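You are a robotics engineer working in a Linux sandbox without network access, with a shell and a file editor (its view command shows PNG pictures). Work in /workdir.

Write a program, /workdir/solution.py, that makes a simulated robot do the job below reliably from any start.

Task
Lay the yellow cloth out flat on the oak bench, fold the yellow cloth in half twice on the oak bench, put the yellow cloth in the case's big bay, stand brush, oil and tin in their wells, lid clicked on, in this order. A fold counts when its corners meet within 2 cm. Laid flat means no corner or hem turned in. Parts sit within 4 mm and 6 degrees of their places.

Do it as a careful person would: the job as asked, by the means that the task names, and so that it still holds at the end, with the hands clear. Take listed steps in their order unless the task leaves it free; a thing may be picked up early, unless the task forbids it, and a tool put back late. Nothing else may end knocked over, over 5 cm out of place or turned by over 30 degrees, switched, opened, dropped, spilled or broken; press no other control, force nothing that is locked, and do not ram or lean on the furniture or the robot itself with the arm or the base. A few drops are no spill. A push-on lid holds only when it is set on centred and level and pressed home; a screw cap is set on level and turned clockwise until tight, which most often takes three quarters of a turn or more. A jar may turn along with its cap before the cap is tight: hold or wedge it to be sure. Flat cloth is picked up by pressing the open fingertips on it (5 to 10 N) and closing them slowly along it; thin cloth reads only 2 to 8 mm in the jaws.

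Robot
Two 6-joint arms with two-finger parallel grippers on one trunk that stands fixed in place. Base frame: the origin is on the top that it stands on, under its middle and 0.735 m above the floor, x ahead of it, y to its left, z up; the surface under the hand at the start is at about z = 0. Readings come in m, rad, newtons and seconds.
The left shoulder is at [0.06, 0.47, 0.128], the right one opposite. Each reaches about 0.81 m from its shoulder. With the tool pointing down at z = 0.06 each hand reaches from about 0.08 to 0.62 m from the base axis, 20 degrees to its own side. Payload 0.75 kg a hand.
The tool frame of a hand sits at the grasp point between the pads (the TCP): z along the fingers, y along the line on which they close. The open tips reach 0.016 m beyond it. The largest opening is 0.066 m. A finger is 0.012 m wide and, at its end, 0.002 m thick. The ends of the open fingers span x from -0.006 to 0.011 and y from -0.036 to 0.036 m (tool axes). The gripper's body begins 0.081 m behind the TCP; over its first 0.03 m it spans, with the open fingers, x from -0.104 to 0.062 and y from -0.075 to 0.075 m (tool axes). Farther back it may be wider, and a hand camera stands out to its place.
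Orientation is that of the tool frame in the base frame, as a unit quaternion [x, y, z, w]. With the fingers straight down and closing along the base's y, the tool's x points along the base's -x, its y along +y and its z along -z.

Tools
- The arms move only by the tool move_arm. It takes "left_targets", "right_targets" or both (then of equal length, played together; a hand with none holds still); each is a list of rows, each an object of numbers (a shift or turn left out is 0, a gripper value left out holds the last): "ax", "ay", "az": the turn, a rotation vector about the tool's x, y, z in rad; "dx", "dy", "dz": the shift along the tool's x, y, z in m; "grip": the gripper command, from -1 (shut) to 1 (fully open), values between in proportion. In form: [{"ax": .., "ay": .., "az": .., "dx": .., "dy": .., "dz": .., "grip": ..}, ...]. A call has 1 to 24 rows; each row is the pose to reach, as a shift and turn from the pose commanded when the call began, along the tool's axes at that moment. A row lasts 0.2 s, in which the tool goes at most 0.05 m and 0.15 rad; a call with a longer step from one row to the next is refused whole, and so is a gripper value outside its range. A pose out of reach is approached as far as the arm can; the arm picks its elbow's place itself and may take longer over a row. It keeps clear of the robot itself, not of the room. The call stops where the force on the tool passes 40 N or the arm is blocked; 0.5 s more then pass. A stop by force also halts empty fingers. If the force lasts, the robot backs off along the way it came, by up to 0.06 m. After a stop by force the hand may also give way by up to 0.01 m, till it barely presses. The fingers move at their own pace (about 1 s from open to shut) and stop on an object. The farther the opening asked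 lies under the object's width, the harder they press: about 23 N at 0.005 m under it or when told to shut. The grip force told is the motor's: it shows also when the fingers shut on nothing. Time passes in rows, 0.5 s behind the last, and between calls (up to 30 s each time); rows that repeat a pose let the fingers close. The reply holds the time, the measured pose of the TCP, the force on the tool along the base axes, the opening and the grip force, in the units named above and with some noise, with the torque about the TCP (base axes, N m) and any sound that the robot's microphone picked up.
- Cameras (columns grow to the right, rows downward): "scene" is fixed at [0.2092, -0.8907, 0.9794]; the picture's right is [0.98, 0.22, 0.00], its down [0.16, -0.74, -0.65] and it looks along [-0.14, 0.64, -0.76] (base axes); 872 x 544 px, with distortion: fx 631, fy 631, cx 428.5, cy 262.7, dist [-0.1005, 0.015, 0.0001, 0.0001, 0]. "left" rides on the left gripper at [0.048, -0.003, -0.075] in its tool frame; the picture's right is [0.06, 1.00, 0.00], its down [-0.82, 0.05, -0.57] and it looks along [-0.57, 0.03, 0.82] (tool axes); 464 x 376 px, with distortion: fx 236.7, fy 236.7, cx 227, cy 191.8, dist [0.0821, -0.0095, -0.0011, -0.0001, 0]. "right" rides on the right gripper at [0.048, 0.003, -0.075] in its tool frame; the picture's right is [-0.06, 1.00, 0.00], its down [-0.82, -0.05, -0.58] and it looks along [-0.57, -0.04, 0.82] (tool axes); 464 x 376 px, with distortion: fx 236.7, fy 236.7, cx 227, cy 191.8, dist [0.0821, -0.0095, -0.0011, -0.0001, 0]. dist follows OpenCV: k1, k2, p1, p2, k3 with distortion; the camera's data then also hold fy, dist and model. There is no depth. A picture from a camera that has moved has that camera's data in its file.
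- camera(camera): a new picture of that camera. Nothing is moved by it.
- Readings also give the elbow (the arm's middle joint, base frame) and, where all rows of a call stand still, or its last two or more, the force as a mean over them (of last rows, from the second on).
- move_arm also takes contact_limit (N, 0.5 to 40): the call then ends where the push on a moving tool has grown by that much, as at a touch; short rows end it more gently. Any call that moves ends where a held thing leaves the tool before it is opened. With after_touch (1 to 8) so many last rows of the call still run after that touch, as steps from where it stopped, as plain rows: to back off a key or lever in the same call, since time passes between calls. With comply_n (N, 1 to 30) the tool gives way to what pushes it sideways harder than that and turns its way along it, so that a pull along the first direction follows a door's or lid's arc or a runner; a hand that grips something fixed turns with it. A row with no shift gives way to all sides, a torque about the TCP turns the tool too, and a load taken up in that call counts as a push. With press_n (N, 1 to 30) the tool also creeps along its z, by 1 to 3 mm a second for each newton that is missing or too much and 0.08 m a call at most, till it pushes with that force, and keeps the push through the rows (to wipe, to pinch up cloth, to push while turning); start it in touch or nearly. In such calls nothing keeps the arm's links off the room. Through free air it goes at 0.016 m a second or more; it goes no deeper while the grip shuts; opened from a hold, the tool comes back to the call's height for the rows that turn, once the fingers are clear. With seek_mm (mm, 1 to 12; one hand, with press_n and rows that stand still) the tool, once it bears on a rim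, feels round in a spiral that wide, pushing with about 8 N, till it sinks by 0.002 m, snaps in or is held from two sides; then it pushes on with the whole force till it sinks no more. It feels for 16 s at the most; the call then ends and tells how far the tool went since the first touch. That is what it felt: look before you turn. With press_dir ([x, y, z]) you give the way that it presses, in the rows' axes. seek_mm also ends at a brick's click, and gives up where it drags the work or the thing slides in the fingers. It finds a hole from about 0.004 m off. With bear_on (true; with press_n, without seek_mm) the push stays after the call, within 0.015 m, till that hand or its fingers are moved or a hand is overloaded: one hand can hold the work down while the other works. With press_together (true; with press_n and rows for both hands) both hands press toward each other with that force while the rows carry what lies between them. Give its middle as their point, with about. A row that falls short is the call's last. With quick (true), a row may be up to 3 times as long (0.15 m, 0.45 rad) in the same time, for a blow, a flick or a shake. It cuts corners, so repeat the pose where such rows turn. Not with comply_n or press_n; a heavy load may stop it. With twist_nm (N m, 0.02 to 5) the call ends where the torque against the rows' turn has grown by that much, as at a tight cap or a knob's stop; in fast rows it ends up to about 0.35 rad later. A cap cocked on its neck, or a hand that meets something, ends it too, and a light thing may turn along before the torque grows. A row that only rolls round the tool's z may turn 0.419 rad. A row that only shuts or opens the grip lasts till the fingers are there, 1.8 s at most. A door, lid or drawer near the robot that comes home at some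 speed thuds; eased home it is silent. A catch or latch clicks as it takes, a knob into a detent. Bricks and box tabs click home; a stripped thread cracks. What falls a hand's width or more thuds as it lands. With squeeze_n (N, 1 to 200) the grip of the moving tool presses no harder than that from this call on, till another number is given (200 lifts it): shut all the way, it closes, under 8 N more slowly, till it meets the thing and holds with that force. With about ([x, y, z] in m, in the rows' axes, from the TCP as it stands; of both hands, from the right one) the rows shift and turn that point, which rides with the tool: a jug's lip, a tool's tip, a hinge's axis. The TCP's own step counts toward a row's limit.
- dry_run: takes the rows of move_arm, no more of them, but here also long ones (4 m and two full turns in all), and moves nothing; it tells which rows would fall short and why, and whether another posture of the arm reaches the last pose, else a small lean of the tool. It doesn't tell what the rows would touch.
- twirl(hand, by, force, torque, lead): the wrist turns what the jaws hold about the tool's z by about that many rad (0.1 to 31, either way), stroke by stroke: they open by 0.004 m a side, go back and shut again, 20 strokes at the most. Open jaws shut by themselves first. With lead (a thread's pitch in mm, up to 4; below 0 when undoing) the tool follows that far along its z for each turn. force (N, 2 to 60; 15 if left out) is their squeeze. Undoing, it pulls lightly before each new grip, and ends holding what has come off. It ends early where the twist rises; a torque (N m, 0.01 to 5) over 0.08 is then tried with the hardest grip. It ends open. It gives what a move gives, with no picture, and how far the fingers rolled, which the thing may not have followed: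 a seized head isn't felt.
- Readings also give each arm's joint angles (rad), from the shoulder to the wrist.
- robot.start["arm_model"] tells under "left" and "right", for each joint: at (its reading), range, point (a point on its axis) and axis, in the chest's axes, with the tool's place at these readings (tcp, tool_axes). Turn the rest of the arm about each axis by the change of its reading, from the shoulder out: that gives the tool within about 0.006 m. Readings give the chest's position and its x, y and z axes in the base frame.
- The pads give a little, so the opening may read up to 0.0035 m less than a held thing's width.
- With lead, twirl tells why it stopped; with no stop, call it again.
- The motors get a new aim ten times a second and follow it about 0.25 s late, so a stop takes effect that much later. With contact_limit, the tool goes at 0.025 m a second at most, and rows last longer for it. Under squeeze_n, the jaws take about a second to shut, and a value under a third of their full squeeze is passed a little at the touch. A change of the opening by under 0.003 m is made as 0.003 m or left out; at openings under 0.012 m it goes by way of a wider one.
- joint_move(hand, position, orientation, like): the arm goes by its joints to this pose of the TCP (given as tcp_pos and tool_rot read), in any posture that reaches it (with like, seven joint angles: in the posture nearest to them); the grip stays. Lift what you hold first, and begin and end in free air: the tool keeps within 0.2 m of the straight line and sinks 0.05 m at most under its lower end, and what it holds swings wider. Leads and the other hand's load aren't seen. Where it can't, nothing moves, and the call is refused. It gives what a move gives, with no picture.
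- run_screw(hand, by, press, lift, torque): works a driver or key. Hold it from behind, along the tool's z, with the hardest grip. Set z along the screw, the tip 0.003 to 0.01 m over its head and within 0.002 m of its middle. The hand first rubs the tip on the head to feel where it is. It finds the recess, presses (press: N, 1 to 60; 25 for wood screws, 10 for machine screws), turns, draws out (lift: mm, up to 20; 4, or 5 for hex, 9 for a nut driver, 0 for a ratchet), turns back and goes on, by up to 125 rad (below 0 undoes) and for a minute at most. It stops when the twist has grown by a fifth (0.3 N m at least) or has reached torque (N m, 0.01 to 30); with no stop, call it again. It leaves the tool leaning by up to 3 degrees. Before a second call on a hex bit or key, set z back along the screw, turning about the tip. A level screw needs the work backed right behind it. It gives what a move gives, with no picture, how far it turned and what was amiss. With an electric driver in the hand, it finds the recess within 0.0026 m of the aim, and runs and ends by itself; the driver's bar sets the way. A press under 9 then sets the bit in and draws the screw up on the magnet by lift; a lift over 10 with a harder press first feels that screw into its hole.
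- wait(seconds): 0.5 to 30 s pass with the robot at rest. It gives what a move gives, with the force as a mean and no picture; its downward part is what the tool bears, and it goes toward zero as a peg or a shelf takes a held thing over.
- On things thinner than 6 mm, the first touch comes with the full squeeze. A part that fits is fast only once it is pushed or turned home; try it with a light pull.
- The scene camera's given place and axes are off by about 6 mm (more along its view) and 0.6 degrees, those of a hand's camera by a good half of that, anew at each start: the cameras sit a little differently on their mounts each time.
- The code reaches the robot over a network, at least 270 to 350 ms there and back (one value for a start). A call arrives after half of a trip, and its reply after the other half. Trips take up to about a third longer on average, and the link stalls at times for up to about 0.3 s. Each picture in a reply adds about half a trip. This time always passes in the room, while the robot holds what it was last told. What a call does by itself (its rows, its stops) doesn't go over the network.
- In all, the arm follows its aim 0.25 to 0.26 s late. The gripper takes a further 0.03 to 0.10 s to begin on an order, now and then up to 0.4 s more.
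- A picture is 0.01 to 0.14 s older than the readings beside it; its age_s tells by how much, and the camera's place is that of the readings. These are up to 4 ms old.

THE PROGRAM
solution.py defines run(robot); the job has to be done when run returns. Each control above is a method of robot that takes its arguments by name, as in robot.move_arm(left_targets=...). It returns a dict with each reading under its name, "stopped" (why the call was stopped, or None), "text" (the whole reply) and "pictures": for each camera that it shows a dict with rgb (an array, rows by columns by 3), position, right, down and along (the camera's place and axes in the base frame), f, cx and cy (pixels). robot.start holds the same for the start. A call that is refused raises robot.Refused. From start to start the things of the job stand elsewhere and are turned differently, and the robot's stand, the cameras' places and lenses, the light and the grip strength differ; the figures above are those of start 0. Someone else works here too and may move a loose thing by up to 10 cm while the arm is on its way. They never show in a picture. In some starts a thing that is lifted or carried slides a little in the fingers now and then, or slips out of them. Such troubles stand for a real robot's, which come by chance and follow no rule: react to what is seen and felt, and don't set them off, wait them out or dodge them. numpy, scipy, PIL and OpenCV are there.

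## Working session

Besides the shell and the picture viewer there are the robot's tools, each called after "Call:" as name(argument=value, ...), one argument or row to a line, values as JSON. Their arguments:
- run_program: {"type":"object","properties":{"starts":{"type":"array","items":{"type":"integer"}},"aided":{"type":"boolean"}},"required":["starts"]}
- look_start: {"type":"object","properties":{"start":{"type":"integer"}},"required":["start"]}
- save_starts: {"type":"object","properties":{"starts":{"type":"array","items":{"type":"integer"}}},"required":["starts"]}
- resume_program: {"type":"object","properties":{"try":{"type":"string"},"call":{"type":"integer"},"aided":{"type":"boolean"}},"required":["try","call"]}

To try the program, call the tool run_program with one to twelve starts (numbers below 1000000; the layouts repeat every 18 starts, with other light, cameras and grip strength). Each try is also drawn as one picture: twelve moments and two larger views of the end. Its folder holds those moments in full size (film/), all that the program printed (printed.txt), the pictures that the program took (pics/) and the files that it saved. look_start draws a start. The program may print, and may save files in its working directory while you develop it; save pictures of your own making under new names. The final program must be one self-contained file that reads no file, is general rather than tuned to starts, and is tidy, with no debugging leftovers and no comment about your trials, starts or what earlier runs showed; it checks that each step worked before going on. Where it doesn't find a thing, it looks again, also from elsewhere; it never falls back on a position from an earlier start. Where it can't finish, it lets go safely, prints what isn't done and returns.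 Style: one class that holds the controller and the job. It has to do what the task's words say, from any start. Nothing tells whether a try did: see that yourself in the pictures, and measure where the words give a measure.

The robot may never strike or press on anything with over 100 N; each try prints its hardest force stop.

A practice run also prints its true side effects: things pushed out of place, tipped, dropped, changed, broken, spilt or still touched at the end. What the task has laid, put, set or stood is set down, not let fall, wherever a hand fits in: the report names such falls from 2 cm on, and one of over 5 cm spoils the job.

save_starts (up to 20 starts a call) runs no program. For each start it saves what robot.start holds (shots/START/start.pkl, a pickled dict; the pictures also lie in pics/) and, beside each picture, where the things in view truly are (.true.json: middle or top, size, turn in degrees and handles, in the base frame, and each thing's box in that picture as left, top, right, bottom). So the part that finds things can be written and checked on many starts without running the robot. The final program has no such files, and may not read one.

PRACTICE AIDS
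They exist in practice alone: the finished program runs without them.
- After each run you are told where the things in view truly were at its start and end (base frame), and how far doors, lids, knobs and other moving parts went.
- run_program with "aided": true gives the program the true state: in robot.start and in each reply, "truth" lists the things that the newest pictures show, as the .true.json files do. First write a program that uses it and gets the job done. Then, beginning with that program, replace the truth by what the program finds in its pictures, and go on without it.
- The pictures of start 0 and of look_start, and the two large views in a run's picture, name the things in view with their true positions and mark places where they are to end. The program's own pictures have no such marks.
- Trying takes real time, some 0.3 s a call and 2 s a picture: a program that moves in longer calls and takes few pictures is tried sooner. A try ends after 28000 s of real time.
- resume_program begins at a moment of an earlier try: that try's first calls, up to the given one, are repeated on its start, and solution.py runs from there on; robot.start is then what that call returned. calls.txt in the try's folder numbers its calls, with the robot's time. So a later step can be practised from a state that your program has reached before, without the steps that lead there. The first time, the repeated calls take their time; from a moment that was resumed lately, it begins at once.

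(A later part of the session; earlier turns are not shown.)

```bash
cd /workdir/dev; cat t21.py; cat exp10.py; cat hooks.py; cat parts/90_work.py; cat build.py ed.py
```

```text
from hooks import *
from foldlog import parse
from ev import P
import re,glob
def corner_beyond(s,view,guess,way):
    points=around(at(guess,2*LAYER),0.05,0.001); px=project(view,points)
    seen=in_picture(view,px)&(sample(view.robot,px)<0.5)
    n=int(round(len(points)**.5))
    yellow=cv2.morphologyEx((seen&(sample(view.yellowness-view.redness,px)>0.34)).reshape(n,n).astype(np.uint8),cv2.MORPH_OPEN,disc(1)).ravel()>0
    if yellow.sum()<100: return None,None
    out=np.where(yellow,points[:,:2]@way,-np.inf); c=points[out>out.max()-0.002].mean(0)
    return c[:2],seen[norm(points-c)<0.005].mean()
for run in sys.argv[1].split(','):
  for d in sorted(glob.glob(f'/workdir/runs/{run}_start*'),key=lambda d:int(d.split('start')[1])):
    name=d.split('/')[-1]; o=Off(name); L=parse(name)
    for i,e in enumerate(o.L):
        if e['tag']=='down' and e['camera']=='left':
            v=o.view(i); n=e['n']; T=np.array(o.thing('cloth',i)['own_corners'])
            tip=np.array([float(x) for x in re.search(r'\[(.*?)\]',[t for m,t in L if m==n-1 and t.startswith(' left')][-1]).group(1).split()])
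            taken=P([t for m,t in L if m<n and t.startswith('CLOTH taken')][-1]); H=P([t for m,t in L if m<n and t.startswith('CLOTH half')][-1]); up=list(np.argsort(-H[:,2])[:2])
            Lf=list(np.argsort(-taken[:,1])[:2]); R=[k for k in range(4) if k not in Lf]; order=sorted(R,key=lambda k:k in up)+sorted(Lf,key=lambda k:k not in up)
            S=P([t for m,t in L if m<n and t.startswith('CLOTH survey')][-1]); fw=unit((S[R].mean(0)-S[Lf].mean(0))[:2]); ac=np.array([-fw[1],fw[0]]); M=np.array([fw,ac])
            c,ok=corner_beyond(o,v,tip[:2]+0.03*fw+0.022*ac,unit(fw+ac))
            F=P([t for m,t in L if m>=n and t.startswith(('CLOTH folded',))][0])[order][:,:2]
            aft=[t for m,t in L if m>=n and t.startswith('CLOTH after')]; 
            A=P(aft[-1])[order][:,:2] if aft else F
            r=lambda x:np.round(x).astype(int).tolist()
            outer=T[R][np.argmax(T[R][:,:2]@(fw+ac)),:2]
            print(name[1:].replace('_start','_').ljust(6),'seen-tip',None if c is None else (r(M@(c-tip[:2])*1e3),round(ok,2),'err',r(M@(c-outer)*1e3)),'true',r(M@(outer-tip[:2])*1e3),'released',r((F[2:]-F[:2].mean(0))@M.T),'smoothed',r(-(A[2:]-A[:2].mean(0))@M.T))
from exp6 import *
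J.ATTEMPTS=1
class L(Q,P):
    tt=P.tt; until=640; end=1250
    def survey_cloth(s,spot=None,folds=0):
        if not folds and s.reading['clock']>s.until: raise Unfinished('time')
        return M.survey_cloth(s,spot,folds)
    def corner_pics(s):
        T=s.T()[:,:2]; c=T.mean(0); way=unit(c-s.cloth.middle)
        for back,z,tag in ((0.0,0.1,'top'),(0.09,0.06,'oblique')):
            tip=at(c+back*way,z); best=None
            for d in (0,.5,-.5,np.pi):
                R=hand_viewing(tip,at(c-0.02*way,0),heading(-way)+d)
                if s.slack('left',tip,R)>.05 and room_gap(tip,R)>.015 and s.things_gap(tip,R,OPEN)>.01: best=R; break
            if best is not None: s.make_room('right',(tip,best)); s.travel('left',tip,best,OPEN,height=.08); s.pic('left',tag)
    def lies_in_bay(s):
        s.say('IN BAY',Job.lies_in_bay(s)); s.pic('scene'); return True
    def pack_cloth(s):
        try: Job.pack_cloth(s)
        except Unfinished as e:
            s.say('UNFINISHED',e); s.park(*HANDS)
    def pack(s,name):
        if s.reading['clock']>s.end: raise Unfinished('time')
        s.say('PACK',name); Job.pack(s,name)
    def lab(s):
        Job.work(s); s.look('scene'); s.things(); s.gaps('end')
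import sys,time,pickle,copy,traceback,os; sys.path.insert(0,'/workdir/dev')
from job import *
import job as J
np.set_printoptions(precision=4, suppress=True, linewidth=170)
class Dev(Job):
    """logging wrapper: log.txt, log.pkl (views), checkpoints ck_<call>.pkl"""
    def __init__(s,robot,resume=None):
        if resume:
            s.__dict__.update(pickle.load(open(resume,'rb'))); s.robot=robot
            if 'left_tcp_pos' in robot.start: s.reading=robot.start
        else:
            s.n=0; s.truth=robot.start.get('truth'); s.start0=robot.start; Job.__init__(s,robot)
        s.views=[]; s.t0=time.time(); s.f=open('log.txt','w',buffering=1); s.tag=''
    def say(s,*a): print(f"[{s.n} t={s.reading['clock']:.0f} rt={time.time()-s.t0:.0f}]",*a,file=s.f)
    def note(s,*a): s.say(*a)
    def call(s,control,**k):
        s.n+=1; r=Job.call(s,control,**k)
        if r.get('truth'): s.truth=r['truth']
        if control!='camera':
            ex=[l[:150] for l in r['text'].split('\n') if l and not l.startswith(('left_','right_','chest','clock','stops so far','left joints','right joints'))]
            if ex: s.say('   !',ex)
        return r
    def thing(s,name):
        for t in s.truth or []:
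            if t['name'].endswith(name): return t
    def look(s,camera):
        v=Job.look(s,camera); cl=s.thing('cloth')
        e={k:x for k,x in v.__dict__.items() if k in('camera','dist','lens','given','angles','opening','pos','rot','tool')}
        e.update(png=cv2.imencode('.png',v.rgb)[1],tag=s.tag or sys._getframe(1).f_code.co_name,truth=s.truth,n=s.n); s.views.append(e)
        s.say(f'  pic {len(s.views)-1} {camera} {e["tag"]}',(cl['own_corners'],cl['lies_open']) if cl else ''); s.tag=''
        return v
    def pic(s,camera,tag=''): s.tag=tag or '-'; return s.look(camera)
    def st(s,h,tag=''):
        r=s.reading; p=s.pose(h)[0]; s.say(tag,h,p,'off',((p-s.arms[h].goal[0])*1e3).round(1),'F',r[h+'_force'],'open',r[h+'_opening'],r[h+'_grip_force'])
    def cal(s):
        """cached calibration"""
        import hashlib
        key=hashlib.md5(np.round(s.start0['pictures']['scene']['position'],4).tobytes()+np.round(s.start0['left_tcp_pos'],2).tobytes()).hexdigest()[:8]
        f=f'/workdir/cache/{key}.pkl'
        if os.path.exists(f):
            s.__dict__.update(pickle.load(open(f,'rb')))
            for h in HANDS: s.sync(h)
            s.park(*HANDS)
        else:
            s.calibrate()
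            s.say([(x.view.camera[0],len(x.points),round(float(np.sqrt(np.mean(s.misfit(x,s.case)**2))),1)) for x in s.sightings if x.thing=='case'])
            for x in s.sightings:
                for k in ('rgb','light','redness','yellowness','case_red','robot'): x.view.__dict__.pop(k,None)
            pickle.dump({k:getattr(s,k) for k in ('errors','case','wood','sightings')},open(f,'wb'))
            s.park(*HANDS)
        s.say('case',s.case); [s.say(k,(v*1e3).round(0)) for k,v in s.errors.items()]
    def state(s):
        d={k:v for k,v in s.__dict__.items() if k not in('robot','views','f','t0')}
        return d
    def ck(s,tag=''):
        pickle.dump(s.state(),open(f'ck_{s.n}.pkl','wb')); s.say('CHECKPOINT',tag,s.n)
    def finish(s):
        d=s.state(); d['sightings']=[]
        pickle.dump(dict(views=s.views,state=d),open('log.pkl','wb')); s.say('END')
def launch(cls,robot,resume=None):
    s=cls(robot,resume)
    try: s.work()
    except Exception: traceback.print_exc(file=s.f); print(traceback.format_exc().strip().split("\n")[-1][:100])
    finally: s.finish()
class Off(Job):
    """offline replay of logged views"""
    def __init__(s,run):
        L=pickle.load(open(f'/workdir/runs/{run}/log.pkl','rb')); s.__dict__.update(L['state']); s.L=L['views']
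    def note(s,*a): print(*a)
    def view(s,i,relocate=True):
        e=s.L[i]; v=SimpleNamespace(**e); v.rgb=cv2.imdecode(e['png'],1)
        if relocate: s.locate(v,s.errors[v.camera])
        s.colour(v); return v
    def thing(s,name,i=None):
        for e in (s.L if i is None else [s.L[i]]):
            for t in e['truth'] or []:
                if t['name'].endswith(name): return t

    # ------------------------------------------------------------------ the job

    def clear_hands(self):
        """Set down whatever the hands still hold, and take them out of the way."""
        for hand in HANDS:
            tip, rotation = self.pose(hand)
            if self.reading[f"{hand}_grip_force"] > 5 and self.opening(hand) > 0.0005:
                self.go(hand, (at(tip, min(tip[2], 0.07)), rotation), step=0.01, contact_limit=15)
                self.descend(hand, 0.07)
                self.let_go(hand)
        self.park(*HANDS)

    def work(self):
        to_do = ["cloth", "brush", "oil", "tin", "lid"]
        try:
            self.cal()
            self.find(*THINGS)
            self.clear_bench()
            self.ck('cleared')
            self.pack_cloth()
            to_do.remove("cloth")
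            self.ck('cloth')
            for name in to_do[:]:
                self.pack(name)
                to_do.remove(name)
        except (Unfinished, self.robot.Refused) as trouble:
            print(f"Stopped: {trouble}. Not packed: {', '.join(to_do)}.")
        self.clear_hands()


def run(robot):
    Job(robot).work()
import glob
open('/workdir/dev/job.py','w').write(''.join(open(f).read() for f in sorted(glob.glob('/workdir/dev/parts/*.py'))))
def sub(p,pairs):
    p='/workdir/dev/parts/'+p; s=open(p).read()
    for a,b in pairs:
        assert s.count(a)==1,(p,a,s.count(a))
        s=s.replace(a,b)
    open(p,'w').write(s)
def between(p,start,end,new):
    p='/workdir/dev/parts/'+p; s=open(p).read(); i=s.index(start); j=s.index(end,i) if end else len(s)
    open(p,'w').write(s[:i]+new+s[j:])
H,MO,CA,SEE,DO,FO,TS,TD,WK='00_head.py','10_motion.py','20_calib.py','30_cloth_see.py','40_cloth_do.py','45_fold.py','50_things_see.py','60_things_do.py','90_work.py'
```

```bash
cd /workdir/dev; cat parts/50_things_see.py parts/60_things_do.py
```

```text
    # ------------------------------------------------------------------ seeing the things

    @staticmethod
    def tone(view, name):
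        """How much each pixel of a view has one of the things' tones."""
        light, redness, yellowness = view.light, view.redness, view.yellowness
        if name == "wax":
            return ramp(light, 0.8, 1.15) * ramp(yellowness, 0.5, 0.32) * ramp(yellowness - redness, 0.04, 0.14)
        if name == "blue":
            return ramp(redness + yellowness, -0.15, -0.6) * ramp(light, 0.15, 0.3)
        if name == "grey":
            return ramp(redness + yellowness, 0.0, -0.25) * ramp(light, 0.9, 0.6)
        if name == "amber":
            return ramp(redness, 0.02, 0.2) * ramp(yellowness, 0.15, 0.5)
        if name == "yellow":
            return ramp(yellowness, 0.0, 0.4) * ramp(light, 0.15, 0.4)
        shade = np.log(light + 0.05) * (1 if name in ("bright", "wood") else -1)
        if name in ("bright", "dark"):
            return 0.8 * shade
        return np.where((yellowness < 0.33) & (redness + yellowness > -0.6), 1.5 * shade, -2.0)

    def rate(self, view, rims, feet, band):
        """How well these rims, standing at each of these places, match a view, up to 1.

        Each rim has to have its tone `band` inside it, and not outside it.
        """
        toward = np.arctan2(*(view.pos - feet)[:, 1::-1].T)
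        ratings, showing = [], []
        for z, radius, first, last, tone in rims:
            if tone not in view.tones:
                view.tones[tone] = self.tone(view, tone)
            angles = toward[:, None, None] + np.outer([1, -1], np.linspace(first, last, 7))
            outward = np.stack([np.cos(angles), np.sin(angles), 0 * angles], -1)
            inner, outer = (project(view, feet[:, None, None] + z * UP + (radius + way * band) * outward) for way in (-1, 1))
            seen = in_picture(view, outer) & (sample(view.fingers, outer) + sample(view.fingers, inner) == 0)
            contrast = np.minimum(sample(view.tones[tone], inner) - sample(view.tones[tone], outer), 1.0)
            ratings.append((contrast * seen).sum(-1) / np.maximum(seen.sum(-1), 1))
            showing.append(seen.mean(-1))
        ratings, showing = np.hstack(ratings), np.hstack(showing)
        mean = (ratings * showing).sum(1) / np.maximum(showing.sum(1), 0.1)
        return (mean + np.where(showing > 0.4, ratings, mean[:, None]).min(1)) / 2 * ramp(showing.mean(1), 0.35, 0.65)

    def match(self, view, rims, feet, least):
        """The place, to a fraction of a millimetre, by the best of `feet` for these rims; None if that rates under `least`."""
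        feet = feet[in_picture(view, project(view, feet)) & (norm(feet - view.pos) < 0.56)]
        ratings = self.rate(view, rims, feet, 0.0025) - least if len(feet) else np.array([-1.0])
        self.note("match", rims[0][4], self.rate(view, rims, feet[[ratings.argmax()]], 0.0025).round(2) if len(feet) else None, feet[ratings.argmax()] if len(feet) else None)
        if ratings.max() < 0:
            return None
        feet = around(feet[ratings.argmax()], 0.004, 0.0004)
        ratings = self.rate(view, rims, feet, np.clip(0.006 * norm(feet[0] - view.pos), 0.0007, 0.002))
        return feet[(ratings > ratings.max() - 0.04) & (norm(feet - feet[ratings.argmax()]) < 0.002)].mean(0)

    def ground(self, points):
        """Height of what a thing would stand on at these points."""
        local = (points - at(self.case, 0.0)) @ about_z(self.case[2])
        return np.where((np.abs(local[..., :2]) < CASE_HALF).all(-1), CASE_BLOCK, 0.0)

    def sight(self, view, name, near, reach, least=0.45):
        """Where a view shows a thing standing within `reach` of `near`, or None."""
        feet = around(near, reach, 0.003)
        feet[:, 2] = self.ground(feet)
        free = (np.abs(feet[:, :2] - BENCH_MIDDLE) < BENCH_HALF).all(1) & (norm(feet[:, :2]) > MAST_RADIUS)
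        for known in set(self.feet) - {name}:
            if (known, name) != ("tin", "lid") or known not in self.packed:
                free &= norm((feet - self.feet[known])[:, :2]) > THINGS[known].radius + 0.008
        foot = self.match(view, THINGS[name].rims, feet[free], least)
        if foot is None and name in self.feet:
            foot = self.match(view, THINGS[name].rims, feet[free & (norm((feet - self.feet[name])[:, :2]) < 0.02)], 0.3)
        return foot

    def look_beside(self, hand, spot, yaw):
        """A close view that slants down on a spot, from as near to this yaw as the hand can take it; or None."""
        for shift, back in product((0.0, 0.4, -0.4, 0.8, -0.8, 1.3, -1.3, 1.9, -1.9, 2.5, -2.5), (0.03, 0.08)):
            tip = at(spot[:2] - back * along(yaw + shift), 0.075 + back)
            pose = (tip, hand_viewing(tip, at(spot, 0.0), yaw + shift))
            if self.slack(hand, *pose) > 0.05 and room_gap(*pose) > 0.01:
                self.make_room(other(hand), pose)
                self.travel(hand, *pose, OPEN, height=0.11)
                return self.look(hand)
        return None

    def confirm(self, name, foot):
        """Look closely, from two sides if need be, where a thing seems to be; notes its place if it is there."""
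        hand = "left" if foot[1] > -0.03 else "right"
        for shift in (0.0, 1.1 if hand == "left" else -1.1):
            view = self.look_beside(hand, foot, heading(foot[:2] - SHOULDERS[hand]) + shift)
            seen = view and self.sight(view, name, foot, 0.12 if name in self.feet else 0.04)
            if seen is not None:
                self.feet[name] = seen
                return True
        self.feet.pop(name, None)
        return False

    def find(self, *names):
        """Look for things where they were last, then all over the bench, until each is found."""
        missing = [name for name in names if name not in self.feet or not self.confirm(name, self.feet[name])]
        for (hand, side), (x, y, yaw) in product(zip(HANDS, (1, -1)), LOOKOUTS):
            if not missing:
                return
            tip, yaw = np.array([x, side * y, 0.27]), side * yaw
            self.park(other(hand))
            if self.aim(hand, tip, at(tip[:2] + 0.15 * along(yaw), 0.0), yaw):
                view = self.look(hand)
                for name in missing[:]:
                    foot = self.sight(view, name, at(tip[:2] + 0.15 * along(yaw), 0.0), 0.35, 0.5 if name == "brush" else 0.33)
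                    if foot is not None and self.confirm(name, foot):
                        missing.remove(name)
        if missing:
            raise Unfinished(f"the {missing[0]} was not found standing on the bench")

    def move_case(self, case):
        """Note a new pose of the case, and so of the things that stand in it."""
        for name in set(self.feet) & set(self.packed):
            self.feet[name] = self.from_case((self.feet[name] - at(self.case, 0.0)) @ about_z(self.case[2]), case)
        self.case = case

    def follow_case(self, view, spot, reaches=(24, 12, 6, 3, 2)):
        """Fit the case's pose to its edges round a spot of it; says whether the view bears that out."""
        start = self.case
        for reach in reaches:
            sighting = self.sight_case(view, reach)
            near = 1 / (1 + (norm(sighting.points[:, :2] - spot[:2]) / 0.12) ** 2)
            fit = least_squares(lambda case: np.r_[near * self.misfit(sighting, case), (case - start) * [50, 50, 10]],
                                self.case, loss="cauchy", f_scale=max(0.5, reach / 6), x_scale=0.01, max_nfev=12)
            self.case = fit.x
        good = np.abs(self.misfit(sighting, self.case)) < 1.2
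        self.case = start
        self.note("case", ((fit.x - start) * 1000).round(1), good.sum(), len(good), near[good].sum().round())
        if good.sum() < max(30, 0.5 * len(good)):
            return False
        self.move_case(fit.x)
        return True

    def find_case(self):
        """Look at the case from above, and search for it anew if it is not where it was."""
        for tries_left in (2, 1, 0):
            view = self.look_down("right", self.from_case([0.03, 0.0, 0.0])[:2], 0.25)
            if view and self.follow_case(view, np.zeros(2)):
                return view
            self.park("right")
            case = self.spot_case(self.look("scene"))
            if case is None or not tries_left:
                raise Unfinished("the case was not found again")
            self.move_case(case)

    # ------------------------------------------------------------------ handling the things

    def plan_grasp(self, hand, name, goal, yaws=None):
        """How a hand takes a thing and how it is turned at the goal for its foot, the thing staying upright; or None."""
        thing = THINGS[name]
        opening = min(OPEN, thing.width + 0.024)
        plans = []
        for tilt in (0.0, 0.15, -0.15, 0.3, -0.3, 0.45, -0.45):
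            ends = []
            for foot, jaws, allowed in ((self.feet[name], opening, None), (goal, thing.width + 0.009, yaws)):
                waist = heading(foot[:2] - SHOULDERS[hand])
                rated = [(-1.0, 0.0)]
                for yaw in waist + np.arange(-2.4, 2.41, 0.2) if allowed is None else waist + wrap(allowed - waist):
                    poses = [(foot + z * UP, hand_down(yaw, tilt * along(yaw))) for z in (thing.hold, 0.105)]
                    if all(self.slack(hand, *pose) > 0.07 and room_gap(*pose) > 0.01 for pose in poses):
                        gap = self.things_gap(*poses[0], jaws, name)
                        rated.append((min(gap, 0.012) - 0.001 * abs(yaw - waist) - 0.003 * self.chance.random() * self.retry, yaw))
                ends.append(max(rated))
            rating = min(ends)[0] - 0.02 * abs(tilt) - 0.005 * self.chance.random() * self.retry
            if min(ends)[0] > -0.004:
                first, last = (hand_down(yaw, tilt * along(yaw)) for _, yaw in ends)
                plans.append(SimpleNamespace(hand=hand, name=name, rating=rating, yaw=ends[0][1], tilt=tilt,
                                             first=first, last=last, opening=opening))
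                if rating > 0.008 - 0.02 * abs(tilt):
                    break
        return max(plans, key=lambda plan: plan.rating, default=None)

    def holds(self, plan):
        return abs(self.opening(plan.hand) - THINGS[plan.name].width + 0.0015) < 0.006

    def grasp(self, plan):
        """Look at a thing, come down on it and close the jaws; says whether they hold it."""
        hand, name = plan.hand, plan.name
        view = self.look_beside(hand, self.feet[name], plan.yaw)
        foot = view and self.sight(view, name, self.feet[name], 0.12)
        if foot is None or norm(foot - self.feet[name]) > 0.015:
            self.feet[name] = self.feet[name] if foot is None else foot
            self.find(name)
            return False
        self.feet[name] = foot
        thing = THINGS[name]
        stopped = (self.travel(hand, foot + 0.105 * UP, plan.first, plan.opening, height=0.105)
                   or self.go(hand, (foot + (thing.height + 0.01) * UP, plan.first), step=0.02))
        if not stopped:
            self.settle(hand)
            stopped = self.go(hand, (foot + max(thing.hold, 0.012) * UP, plan.first), step=0.005, contact_limit=20)
        if not stopped and thing.hold < 0.012:
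            self.descend(hand, 0.02, trimmed=0.007)
            foot = at(foot, min(self.pose(hand)[0][2], foot[2] + 0.007))
            self.go(hand, (foot + thing.hold * UP, plan.first))
        if not stopped and norm(self.pose(hand)[0] - foot - thing.hold * UP) < 0.007:
            self.settle(hand, within=0.0015, tries=1)
            self.st(hand, 'at grasp')
            self.set_jaws([hand], [0.0] * 3, squeeze_n=20)
            tip, rotation = self.pose(hand)
            plan.held = rotation.T @ (foot - tip) * [1, 0, 1]
            self.tt(plan, 'closed')
            if self.holds(plan):
                del self.feet[name]
                return True
        self.release(plan, self.feet[name])
        return False

    def held_foot(self, plan):
        tip, rotation = self.pose(plan.hand)
        return tip + rotation @ plan.held

    def bring(self, plan, foot, **options):
        """Move the held thing's foot straight to a point."""
        return self.go(plan.hand, (foot - plan.last @ plan.held, plan.last), **options)

    def carry(self, plan, foot):
        """Take the held thing to where its foot is at `foot`, as low as the way allows; says whether it is still held."""
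        hand, thing = plan.hand, THINGS[plan.name]
        start, end = self.pose(hand), (foot - plan.last @ plan.held, plan.last)
        first, last = (np.array([norm(way), heading(way)]) for way in (start[0][:2] - SHOULDERS[hand], end[0][:2] - SHOULDERS[hand]))
        count = 2 + int(max(norm(end[0] - start[0]) / 0.02, norm(turn_of(start[1].T @ end[1])) / 0.12))
        rotations = [start[1]] + [rotation for _, rotation in self.between(hand, start, end, count)]
        self.make_room(other(hand), end)
        there, ways = self.pose(other(hand)), []
        for bulge in (0.0, 0.05, -0.05, 0.1, -0.1):
            points, lifts, cost = [], [], 0.02 * abs(bulge)
            for share, rotation in zip(np.linspace(0, 1, count + 1), rotations):
                radius, angle = first + share * (last - first) + [bulge * np.sin(np.pi * share), 0.0]
                tip = at(SHOULDERS[hand] + radius * along(angle), -(rotation @ plan.held)[2])
                base = edge_ring(tip + rotation @ plan.held, thing.radius + 0.004, 10)[0]
                lowest = 0.012 + 1.5 * self.ground(base).max()
                lifts.append(next((lift for lift in (lowest, 0.045, 0.095) if self.clearance(base + lift * UP) > 0.006
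                                   and self.things_gap(tip + lift * UP, rotation, thing.width) > 0.006), 0.095))
                pose = (tip + lifts[-1] * UP, rotation)
                cost += lifts[-1] / count + (min(self.slack(hand, *pose) - 0.03, room_gap(*pose), hands_gap(pose, there)) < 0.008)
                points.append(tip)
            lifts = -minimum_filter1d(-np.array(lifts), 3)
            ways.append((cost, [(tip + lift * UP, rotation) for tip, lift, rotation in zip(points, lifts, rotations)]))
        self.note("carry", [round(c, 3) for c, _ in ways])
        stopped = self.go(hand, *min(ways, key=lambda way: way[0])[1], end, step=0.025)
        self.tt(plan, 'carried')
        if not stopped and self.holds(plan):
            return True
        self.abandon(plan)
        return False

    def release(self, plan, foot):
        """Open the jaws a little and draw the hand up off the thing."""
        thing = THINGS[plan.name]
        self.set_jaws([plan.hand], [min(OPEN, max(thing.width + 0.01, self.opening(plan.hand)))] * 2, squeeze_n=200)
        tip, rotation = self.pose(plan.hand)
        self.go(plan.hand, *[(at(tip, max(tip[2], z)), rotation) for z in (foot[2] + thing.height + 0.01, 0.11)], step=0.015)
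        self.feet[plan.name] = foot

    def abandon(self, plan):
        """Set down what the jaws still hold, right where they are, and look where the thing is."""
        foot = self.held_foot(plan)
        foot[2] = self.ground(foot)
        if self.holds(plan):
            rotation = self.pose(plan.hand)[1]
            self.go(plan.hand, (foot + 0.01 * UP - rotation @ plan.held, rotation), step=0.005, contact_limit=15)
            self.descend(plan.hand, 0.035)
        self.release(plan, foot)
        self.find(plan.name)

    def shift(self, name, spots):
        """Stand a thing on the first of these spots of the bench that is free and that a hand can take it to."""
        others = [foot for known, foot in self.feet.items() if known != name]
        spots = [at(spot, 0.0) for spot in spots]
        spots.sort(key=lambda spot: -min([0.09] + [norm(spot - foot) for foot in others]))
        plans = ((spot, self.plan_grasp(hand, name, spot)) for spot in spots[:6] for hand in HANDS)
        spot, plan = next(((spot, plan) for spot, plan in plans if plan), (None, None))
        if plan is None:
            raise Unfinished(f"the {name} stands where no hand can take it")
        self.note("shift", name, plan.hand, self.feet[name], spot, round(plan.yaw, 2), plan.tilt, round(plan.rating, 4))
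        if self.grasp(plan) and self.carry(plan, spot + 0.012 * UP):
            self.descend(plan.hand, 0.022)
            self.tt(plan, 'down')
            self.release(plan, at(self.held_foot(plan), 0.0))
            self.tt(plan, 'released')

    def clear_bench(self):
        """Move the things that stand in the cloth's way to the left end of the bench."""
        for tries_left in range(11, -1, -1):
            hindering = [name for name, thing in THINGS.items()
                         if -0.3 < self.feet[name][1] < 0.31 + 0.6 * thing.height and name not in self.packed]
            if not hindering:
                break
            if not tries_left:
                raise Unfinished("the things could not be cleared out of the cloth's way")
            if self.heap is None:
                self.park(*HANDS)
                cloth = self.map_cloth([self.look("scene")], 0.01)
                self.heap = cloth and cv2.distanceTransform(1 - cloth.mask, cv2.DIST_L2, 3) * 0.001
            name = max(hindering, key=lambda name: self.feet[name][1] + THINGS[name].height)
            self.retry = tries_left < 7
            self.shift(name, sorted(STORE_SPOTS, key=lambda spot: norm(spot - self.feet[name][:2]) - 0.7 * spot[1]))
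        self.heap, self.retry = None, False

    def place_of(self, name):
        """Where a thing's foot belongs."""
        if name == "lid":
            return self.feet["tin"] + LID_SEAT * UP
        return self.from_case([*WELLS[name][:2], CASE_FLOOR])

    def plan_seat(self, name):
        """The grasp by which the right hand puts a thing in its place; the wide ones go in cornerwise between the walls."""
        turns = np.pi / 4 + np.arange(4) * np.pi / 2 if name in ("tin", "lid") else np.arange(0.0, 2 * np.pi, 0.2)
        return self.plan_grasp("right", name, self.place_of(name), self.case[2] + turns)

    def line_up(self, plan):
        """Where the held thing has to go down, or None.

        It is held a little beyond that place, so that one picture shows its base and, behind it, the rim that it is to meet.
        """
        name = plan.name
        place = self.place_of(name)
        rim = ((THINGS["tin"].height - LID_SEAT, THINGS["tin"].rims[0][1], 0.05, 1.1, "wax") if name == "lid"
               else (CASE_BLOCK - CASE_FLOOR, WELLS[name][2], 0.05, 1.1, "dark"))
        self.bring(plan, at(place - 0.013 * plan.last[:, 0], 0.042), step=0.01)
        view = self.look(plan.hand)
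        foot = self.match(view, THINGS[name].base, around(self.held_foot(plan), 0.006, 0.001), 0.3)
        seen = self.match(view, [rim], around(place, 0.008, 0.001), 0.3)
        self.note("in hand", None if foot is None else ((foot - self.held_foot(plan)) * 1000).round(1), "place", None if seen is None else ((seen - place) * 1000).round(1))
        self.rel(plan, foot, seen)
        if foot is not None:
            tip, rotation = self.pose(plan.hand)
            plan.held = rotation.T @ (foot - tip)
        return seen if self.holds(plan) else None

    def insert(self, plan):
        """Set the held thing into its well, or the lid over the tin, feeling round if it bears on the rim."""
        rim = CASE_FLOOR + THINGS["tin"].height if plan.name == "lid" else CASE_BLOCK
        for offset in ((0, 0), (0, 0), (1, 0), (-1, 0), (0, 1), (0, -1)):
            place = self.line_up(plan)
            if place is None:
                break
            self.bring(plan, at(place[:2] + plan.last[:2, :2] @ offset * 0.0015, rim + 0.011), step=0.006)
            self.settle(plan.hand, within=0.0006)
            self.descend(plan.hand, rim + 0.02 - place[2], step=0.0015, trimmed=0.014)
            self.tt(plan, 'lowered')
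            if self.holds(plan) and self.held_foot(plan)[2] < (rim + place[2]) / 2 + 0.002:
                return True
            self.bring(plan, at(self.held_foot(plan), rim + 0.012), step=0.008)
        return False

    def in_place(self, plan):
        """Look whether a thing that has been let go hides the red floor of its well, or the lid lies on the tin."""
        name = plan.name
        view = self.look(plan.hand)
        self.follow_case(view, WELLS.get(name, WELLS["tin"]))
        place = self.place_of(name)
        if name == "lid":
            foot = self.match(view, THINGS[name].rims, around(place + 0.002 * UP, 0.012, 0.002), 0.4)
            self.note("in place", name, None if foot is None else ((foot - place) * 1000).round(1))
            return foot is not None and norm((foot - place)[:2]) < 0.005
        well = project(view, edge_ring(at(place, CASE_BLOCK), 0.6 * WELLS[name][2], 24)[0])
        self.note("well red", sample(view.case_red, well).mean())
        return sample(view.case_red, well).mean() < 0.2

    def click_lid(self, plan):
        """Press the lid home with the shut fingertips, in the middle and then round it; says whether it has snapped on."""
        hand, top = plan.hand, self.place_of("lid") + THINGS["lid"].height * UP
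        rotation = self.upright(hand, top, heading(-plan.last[:, 0]))
        earlier, self.heard = self.heard, ""
        self.go(hand, *[(top + 0.06 * UP, rotation, 0.0)] * 3, step=0.015)
        for x, y, push in ((0, 0, 14), (0, 0, 24), (1, 0, 18), (-1, 0, 18), (0, 1, 18), (0, -1, 18)):
            self.go(hand, (top + [0.014 * x, 0.014 * y, 0.012], rotation), step=0.015)
            self.descend(hand, 0.028, step=0.0015, push=push, trimmed=0.006)
            self.tt(plan, 'pressed')
            self.go(hand, (at(self.pose(hand)[0], top[2] + 0.012), rotation), step=0.008)
            if "snap" in self.heard:
                break
        self.go(hand, (top + 0.08 * UP, rotation), step=0.015)
        return "snap" in earlier + self.heard

    def seat(self, plan):
        """Take a thing from the bench to its place in the case; says whether it is there."""
        name = plan.name
        self.park("left")
        self.note("seat", name, self.feet[name], round(plan.yaw, 2), plan.tilt, round(plan.rating, 4), round(heading(-plan.last[:, 0]), 2))
        if not self.grasp(plan):
            return False
        start = self.held_foot(plan)
        if not self.carry(plan, at(self.place_of(name) - 0.013 * plan.last[:, 0], 0.044)):
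            return False
        self.heard = ""
        if not self.insert(plan):
            if self.holds(plan):
                self.bring(plan, at(self.held_foot(plan), 0.044), step=0.01)
                plan.last = plan.first
                if not self.carry(plan, at(start, 0.012)):
                    return False
            self.abandon(plan)
            self.find_case()
            return False
        self.release(plan, self.place_of(name))
        self.tt(plan, 'released')
        self.packed.append(name)
        tip, rotation = self.pose(plan.hand)
        back = (tip + rotation[:, 0] * [0.025, 0.025, 0.0], rotation, OPEN)
        self.go(plan.hand, back if room_gap(*back[:2]) > 0.01 else (tip, rotation, OPEN), step=0.01)
        if (self.in_place(plan) or "snap" in self.heard) and (name != "lid" or self.click_lid(plan)):
            return True
        self.packed.remove(name)
        self.find(name)
        return False

    def pack(self, name):
        """Put a thing in its place in the case, by way of the bench's middle if only the left hand reaches it."""
        for attempt in range(8):
            self.retry = attempt > 2
            plan = self.plan_seat(name)
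            if plan is None or abs(plan.tilt) > 0.2 or self.feet[name][2] > 0.0:
                self.shift(name, RELAY_SPOTS)
            elif self.seat(plan):
                return
        raise Unfinished(f"the {name} could not be put in its place")
```

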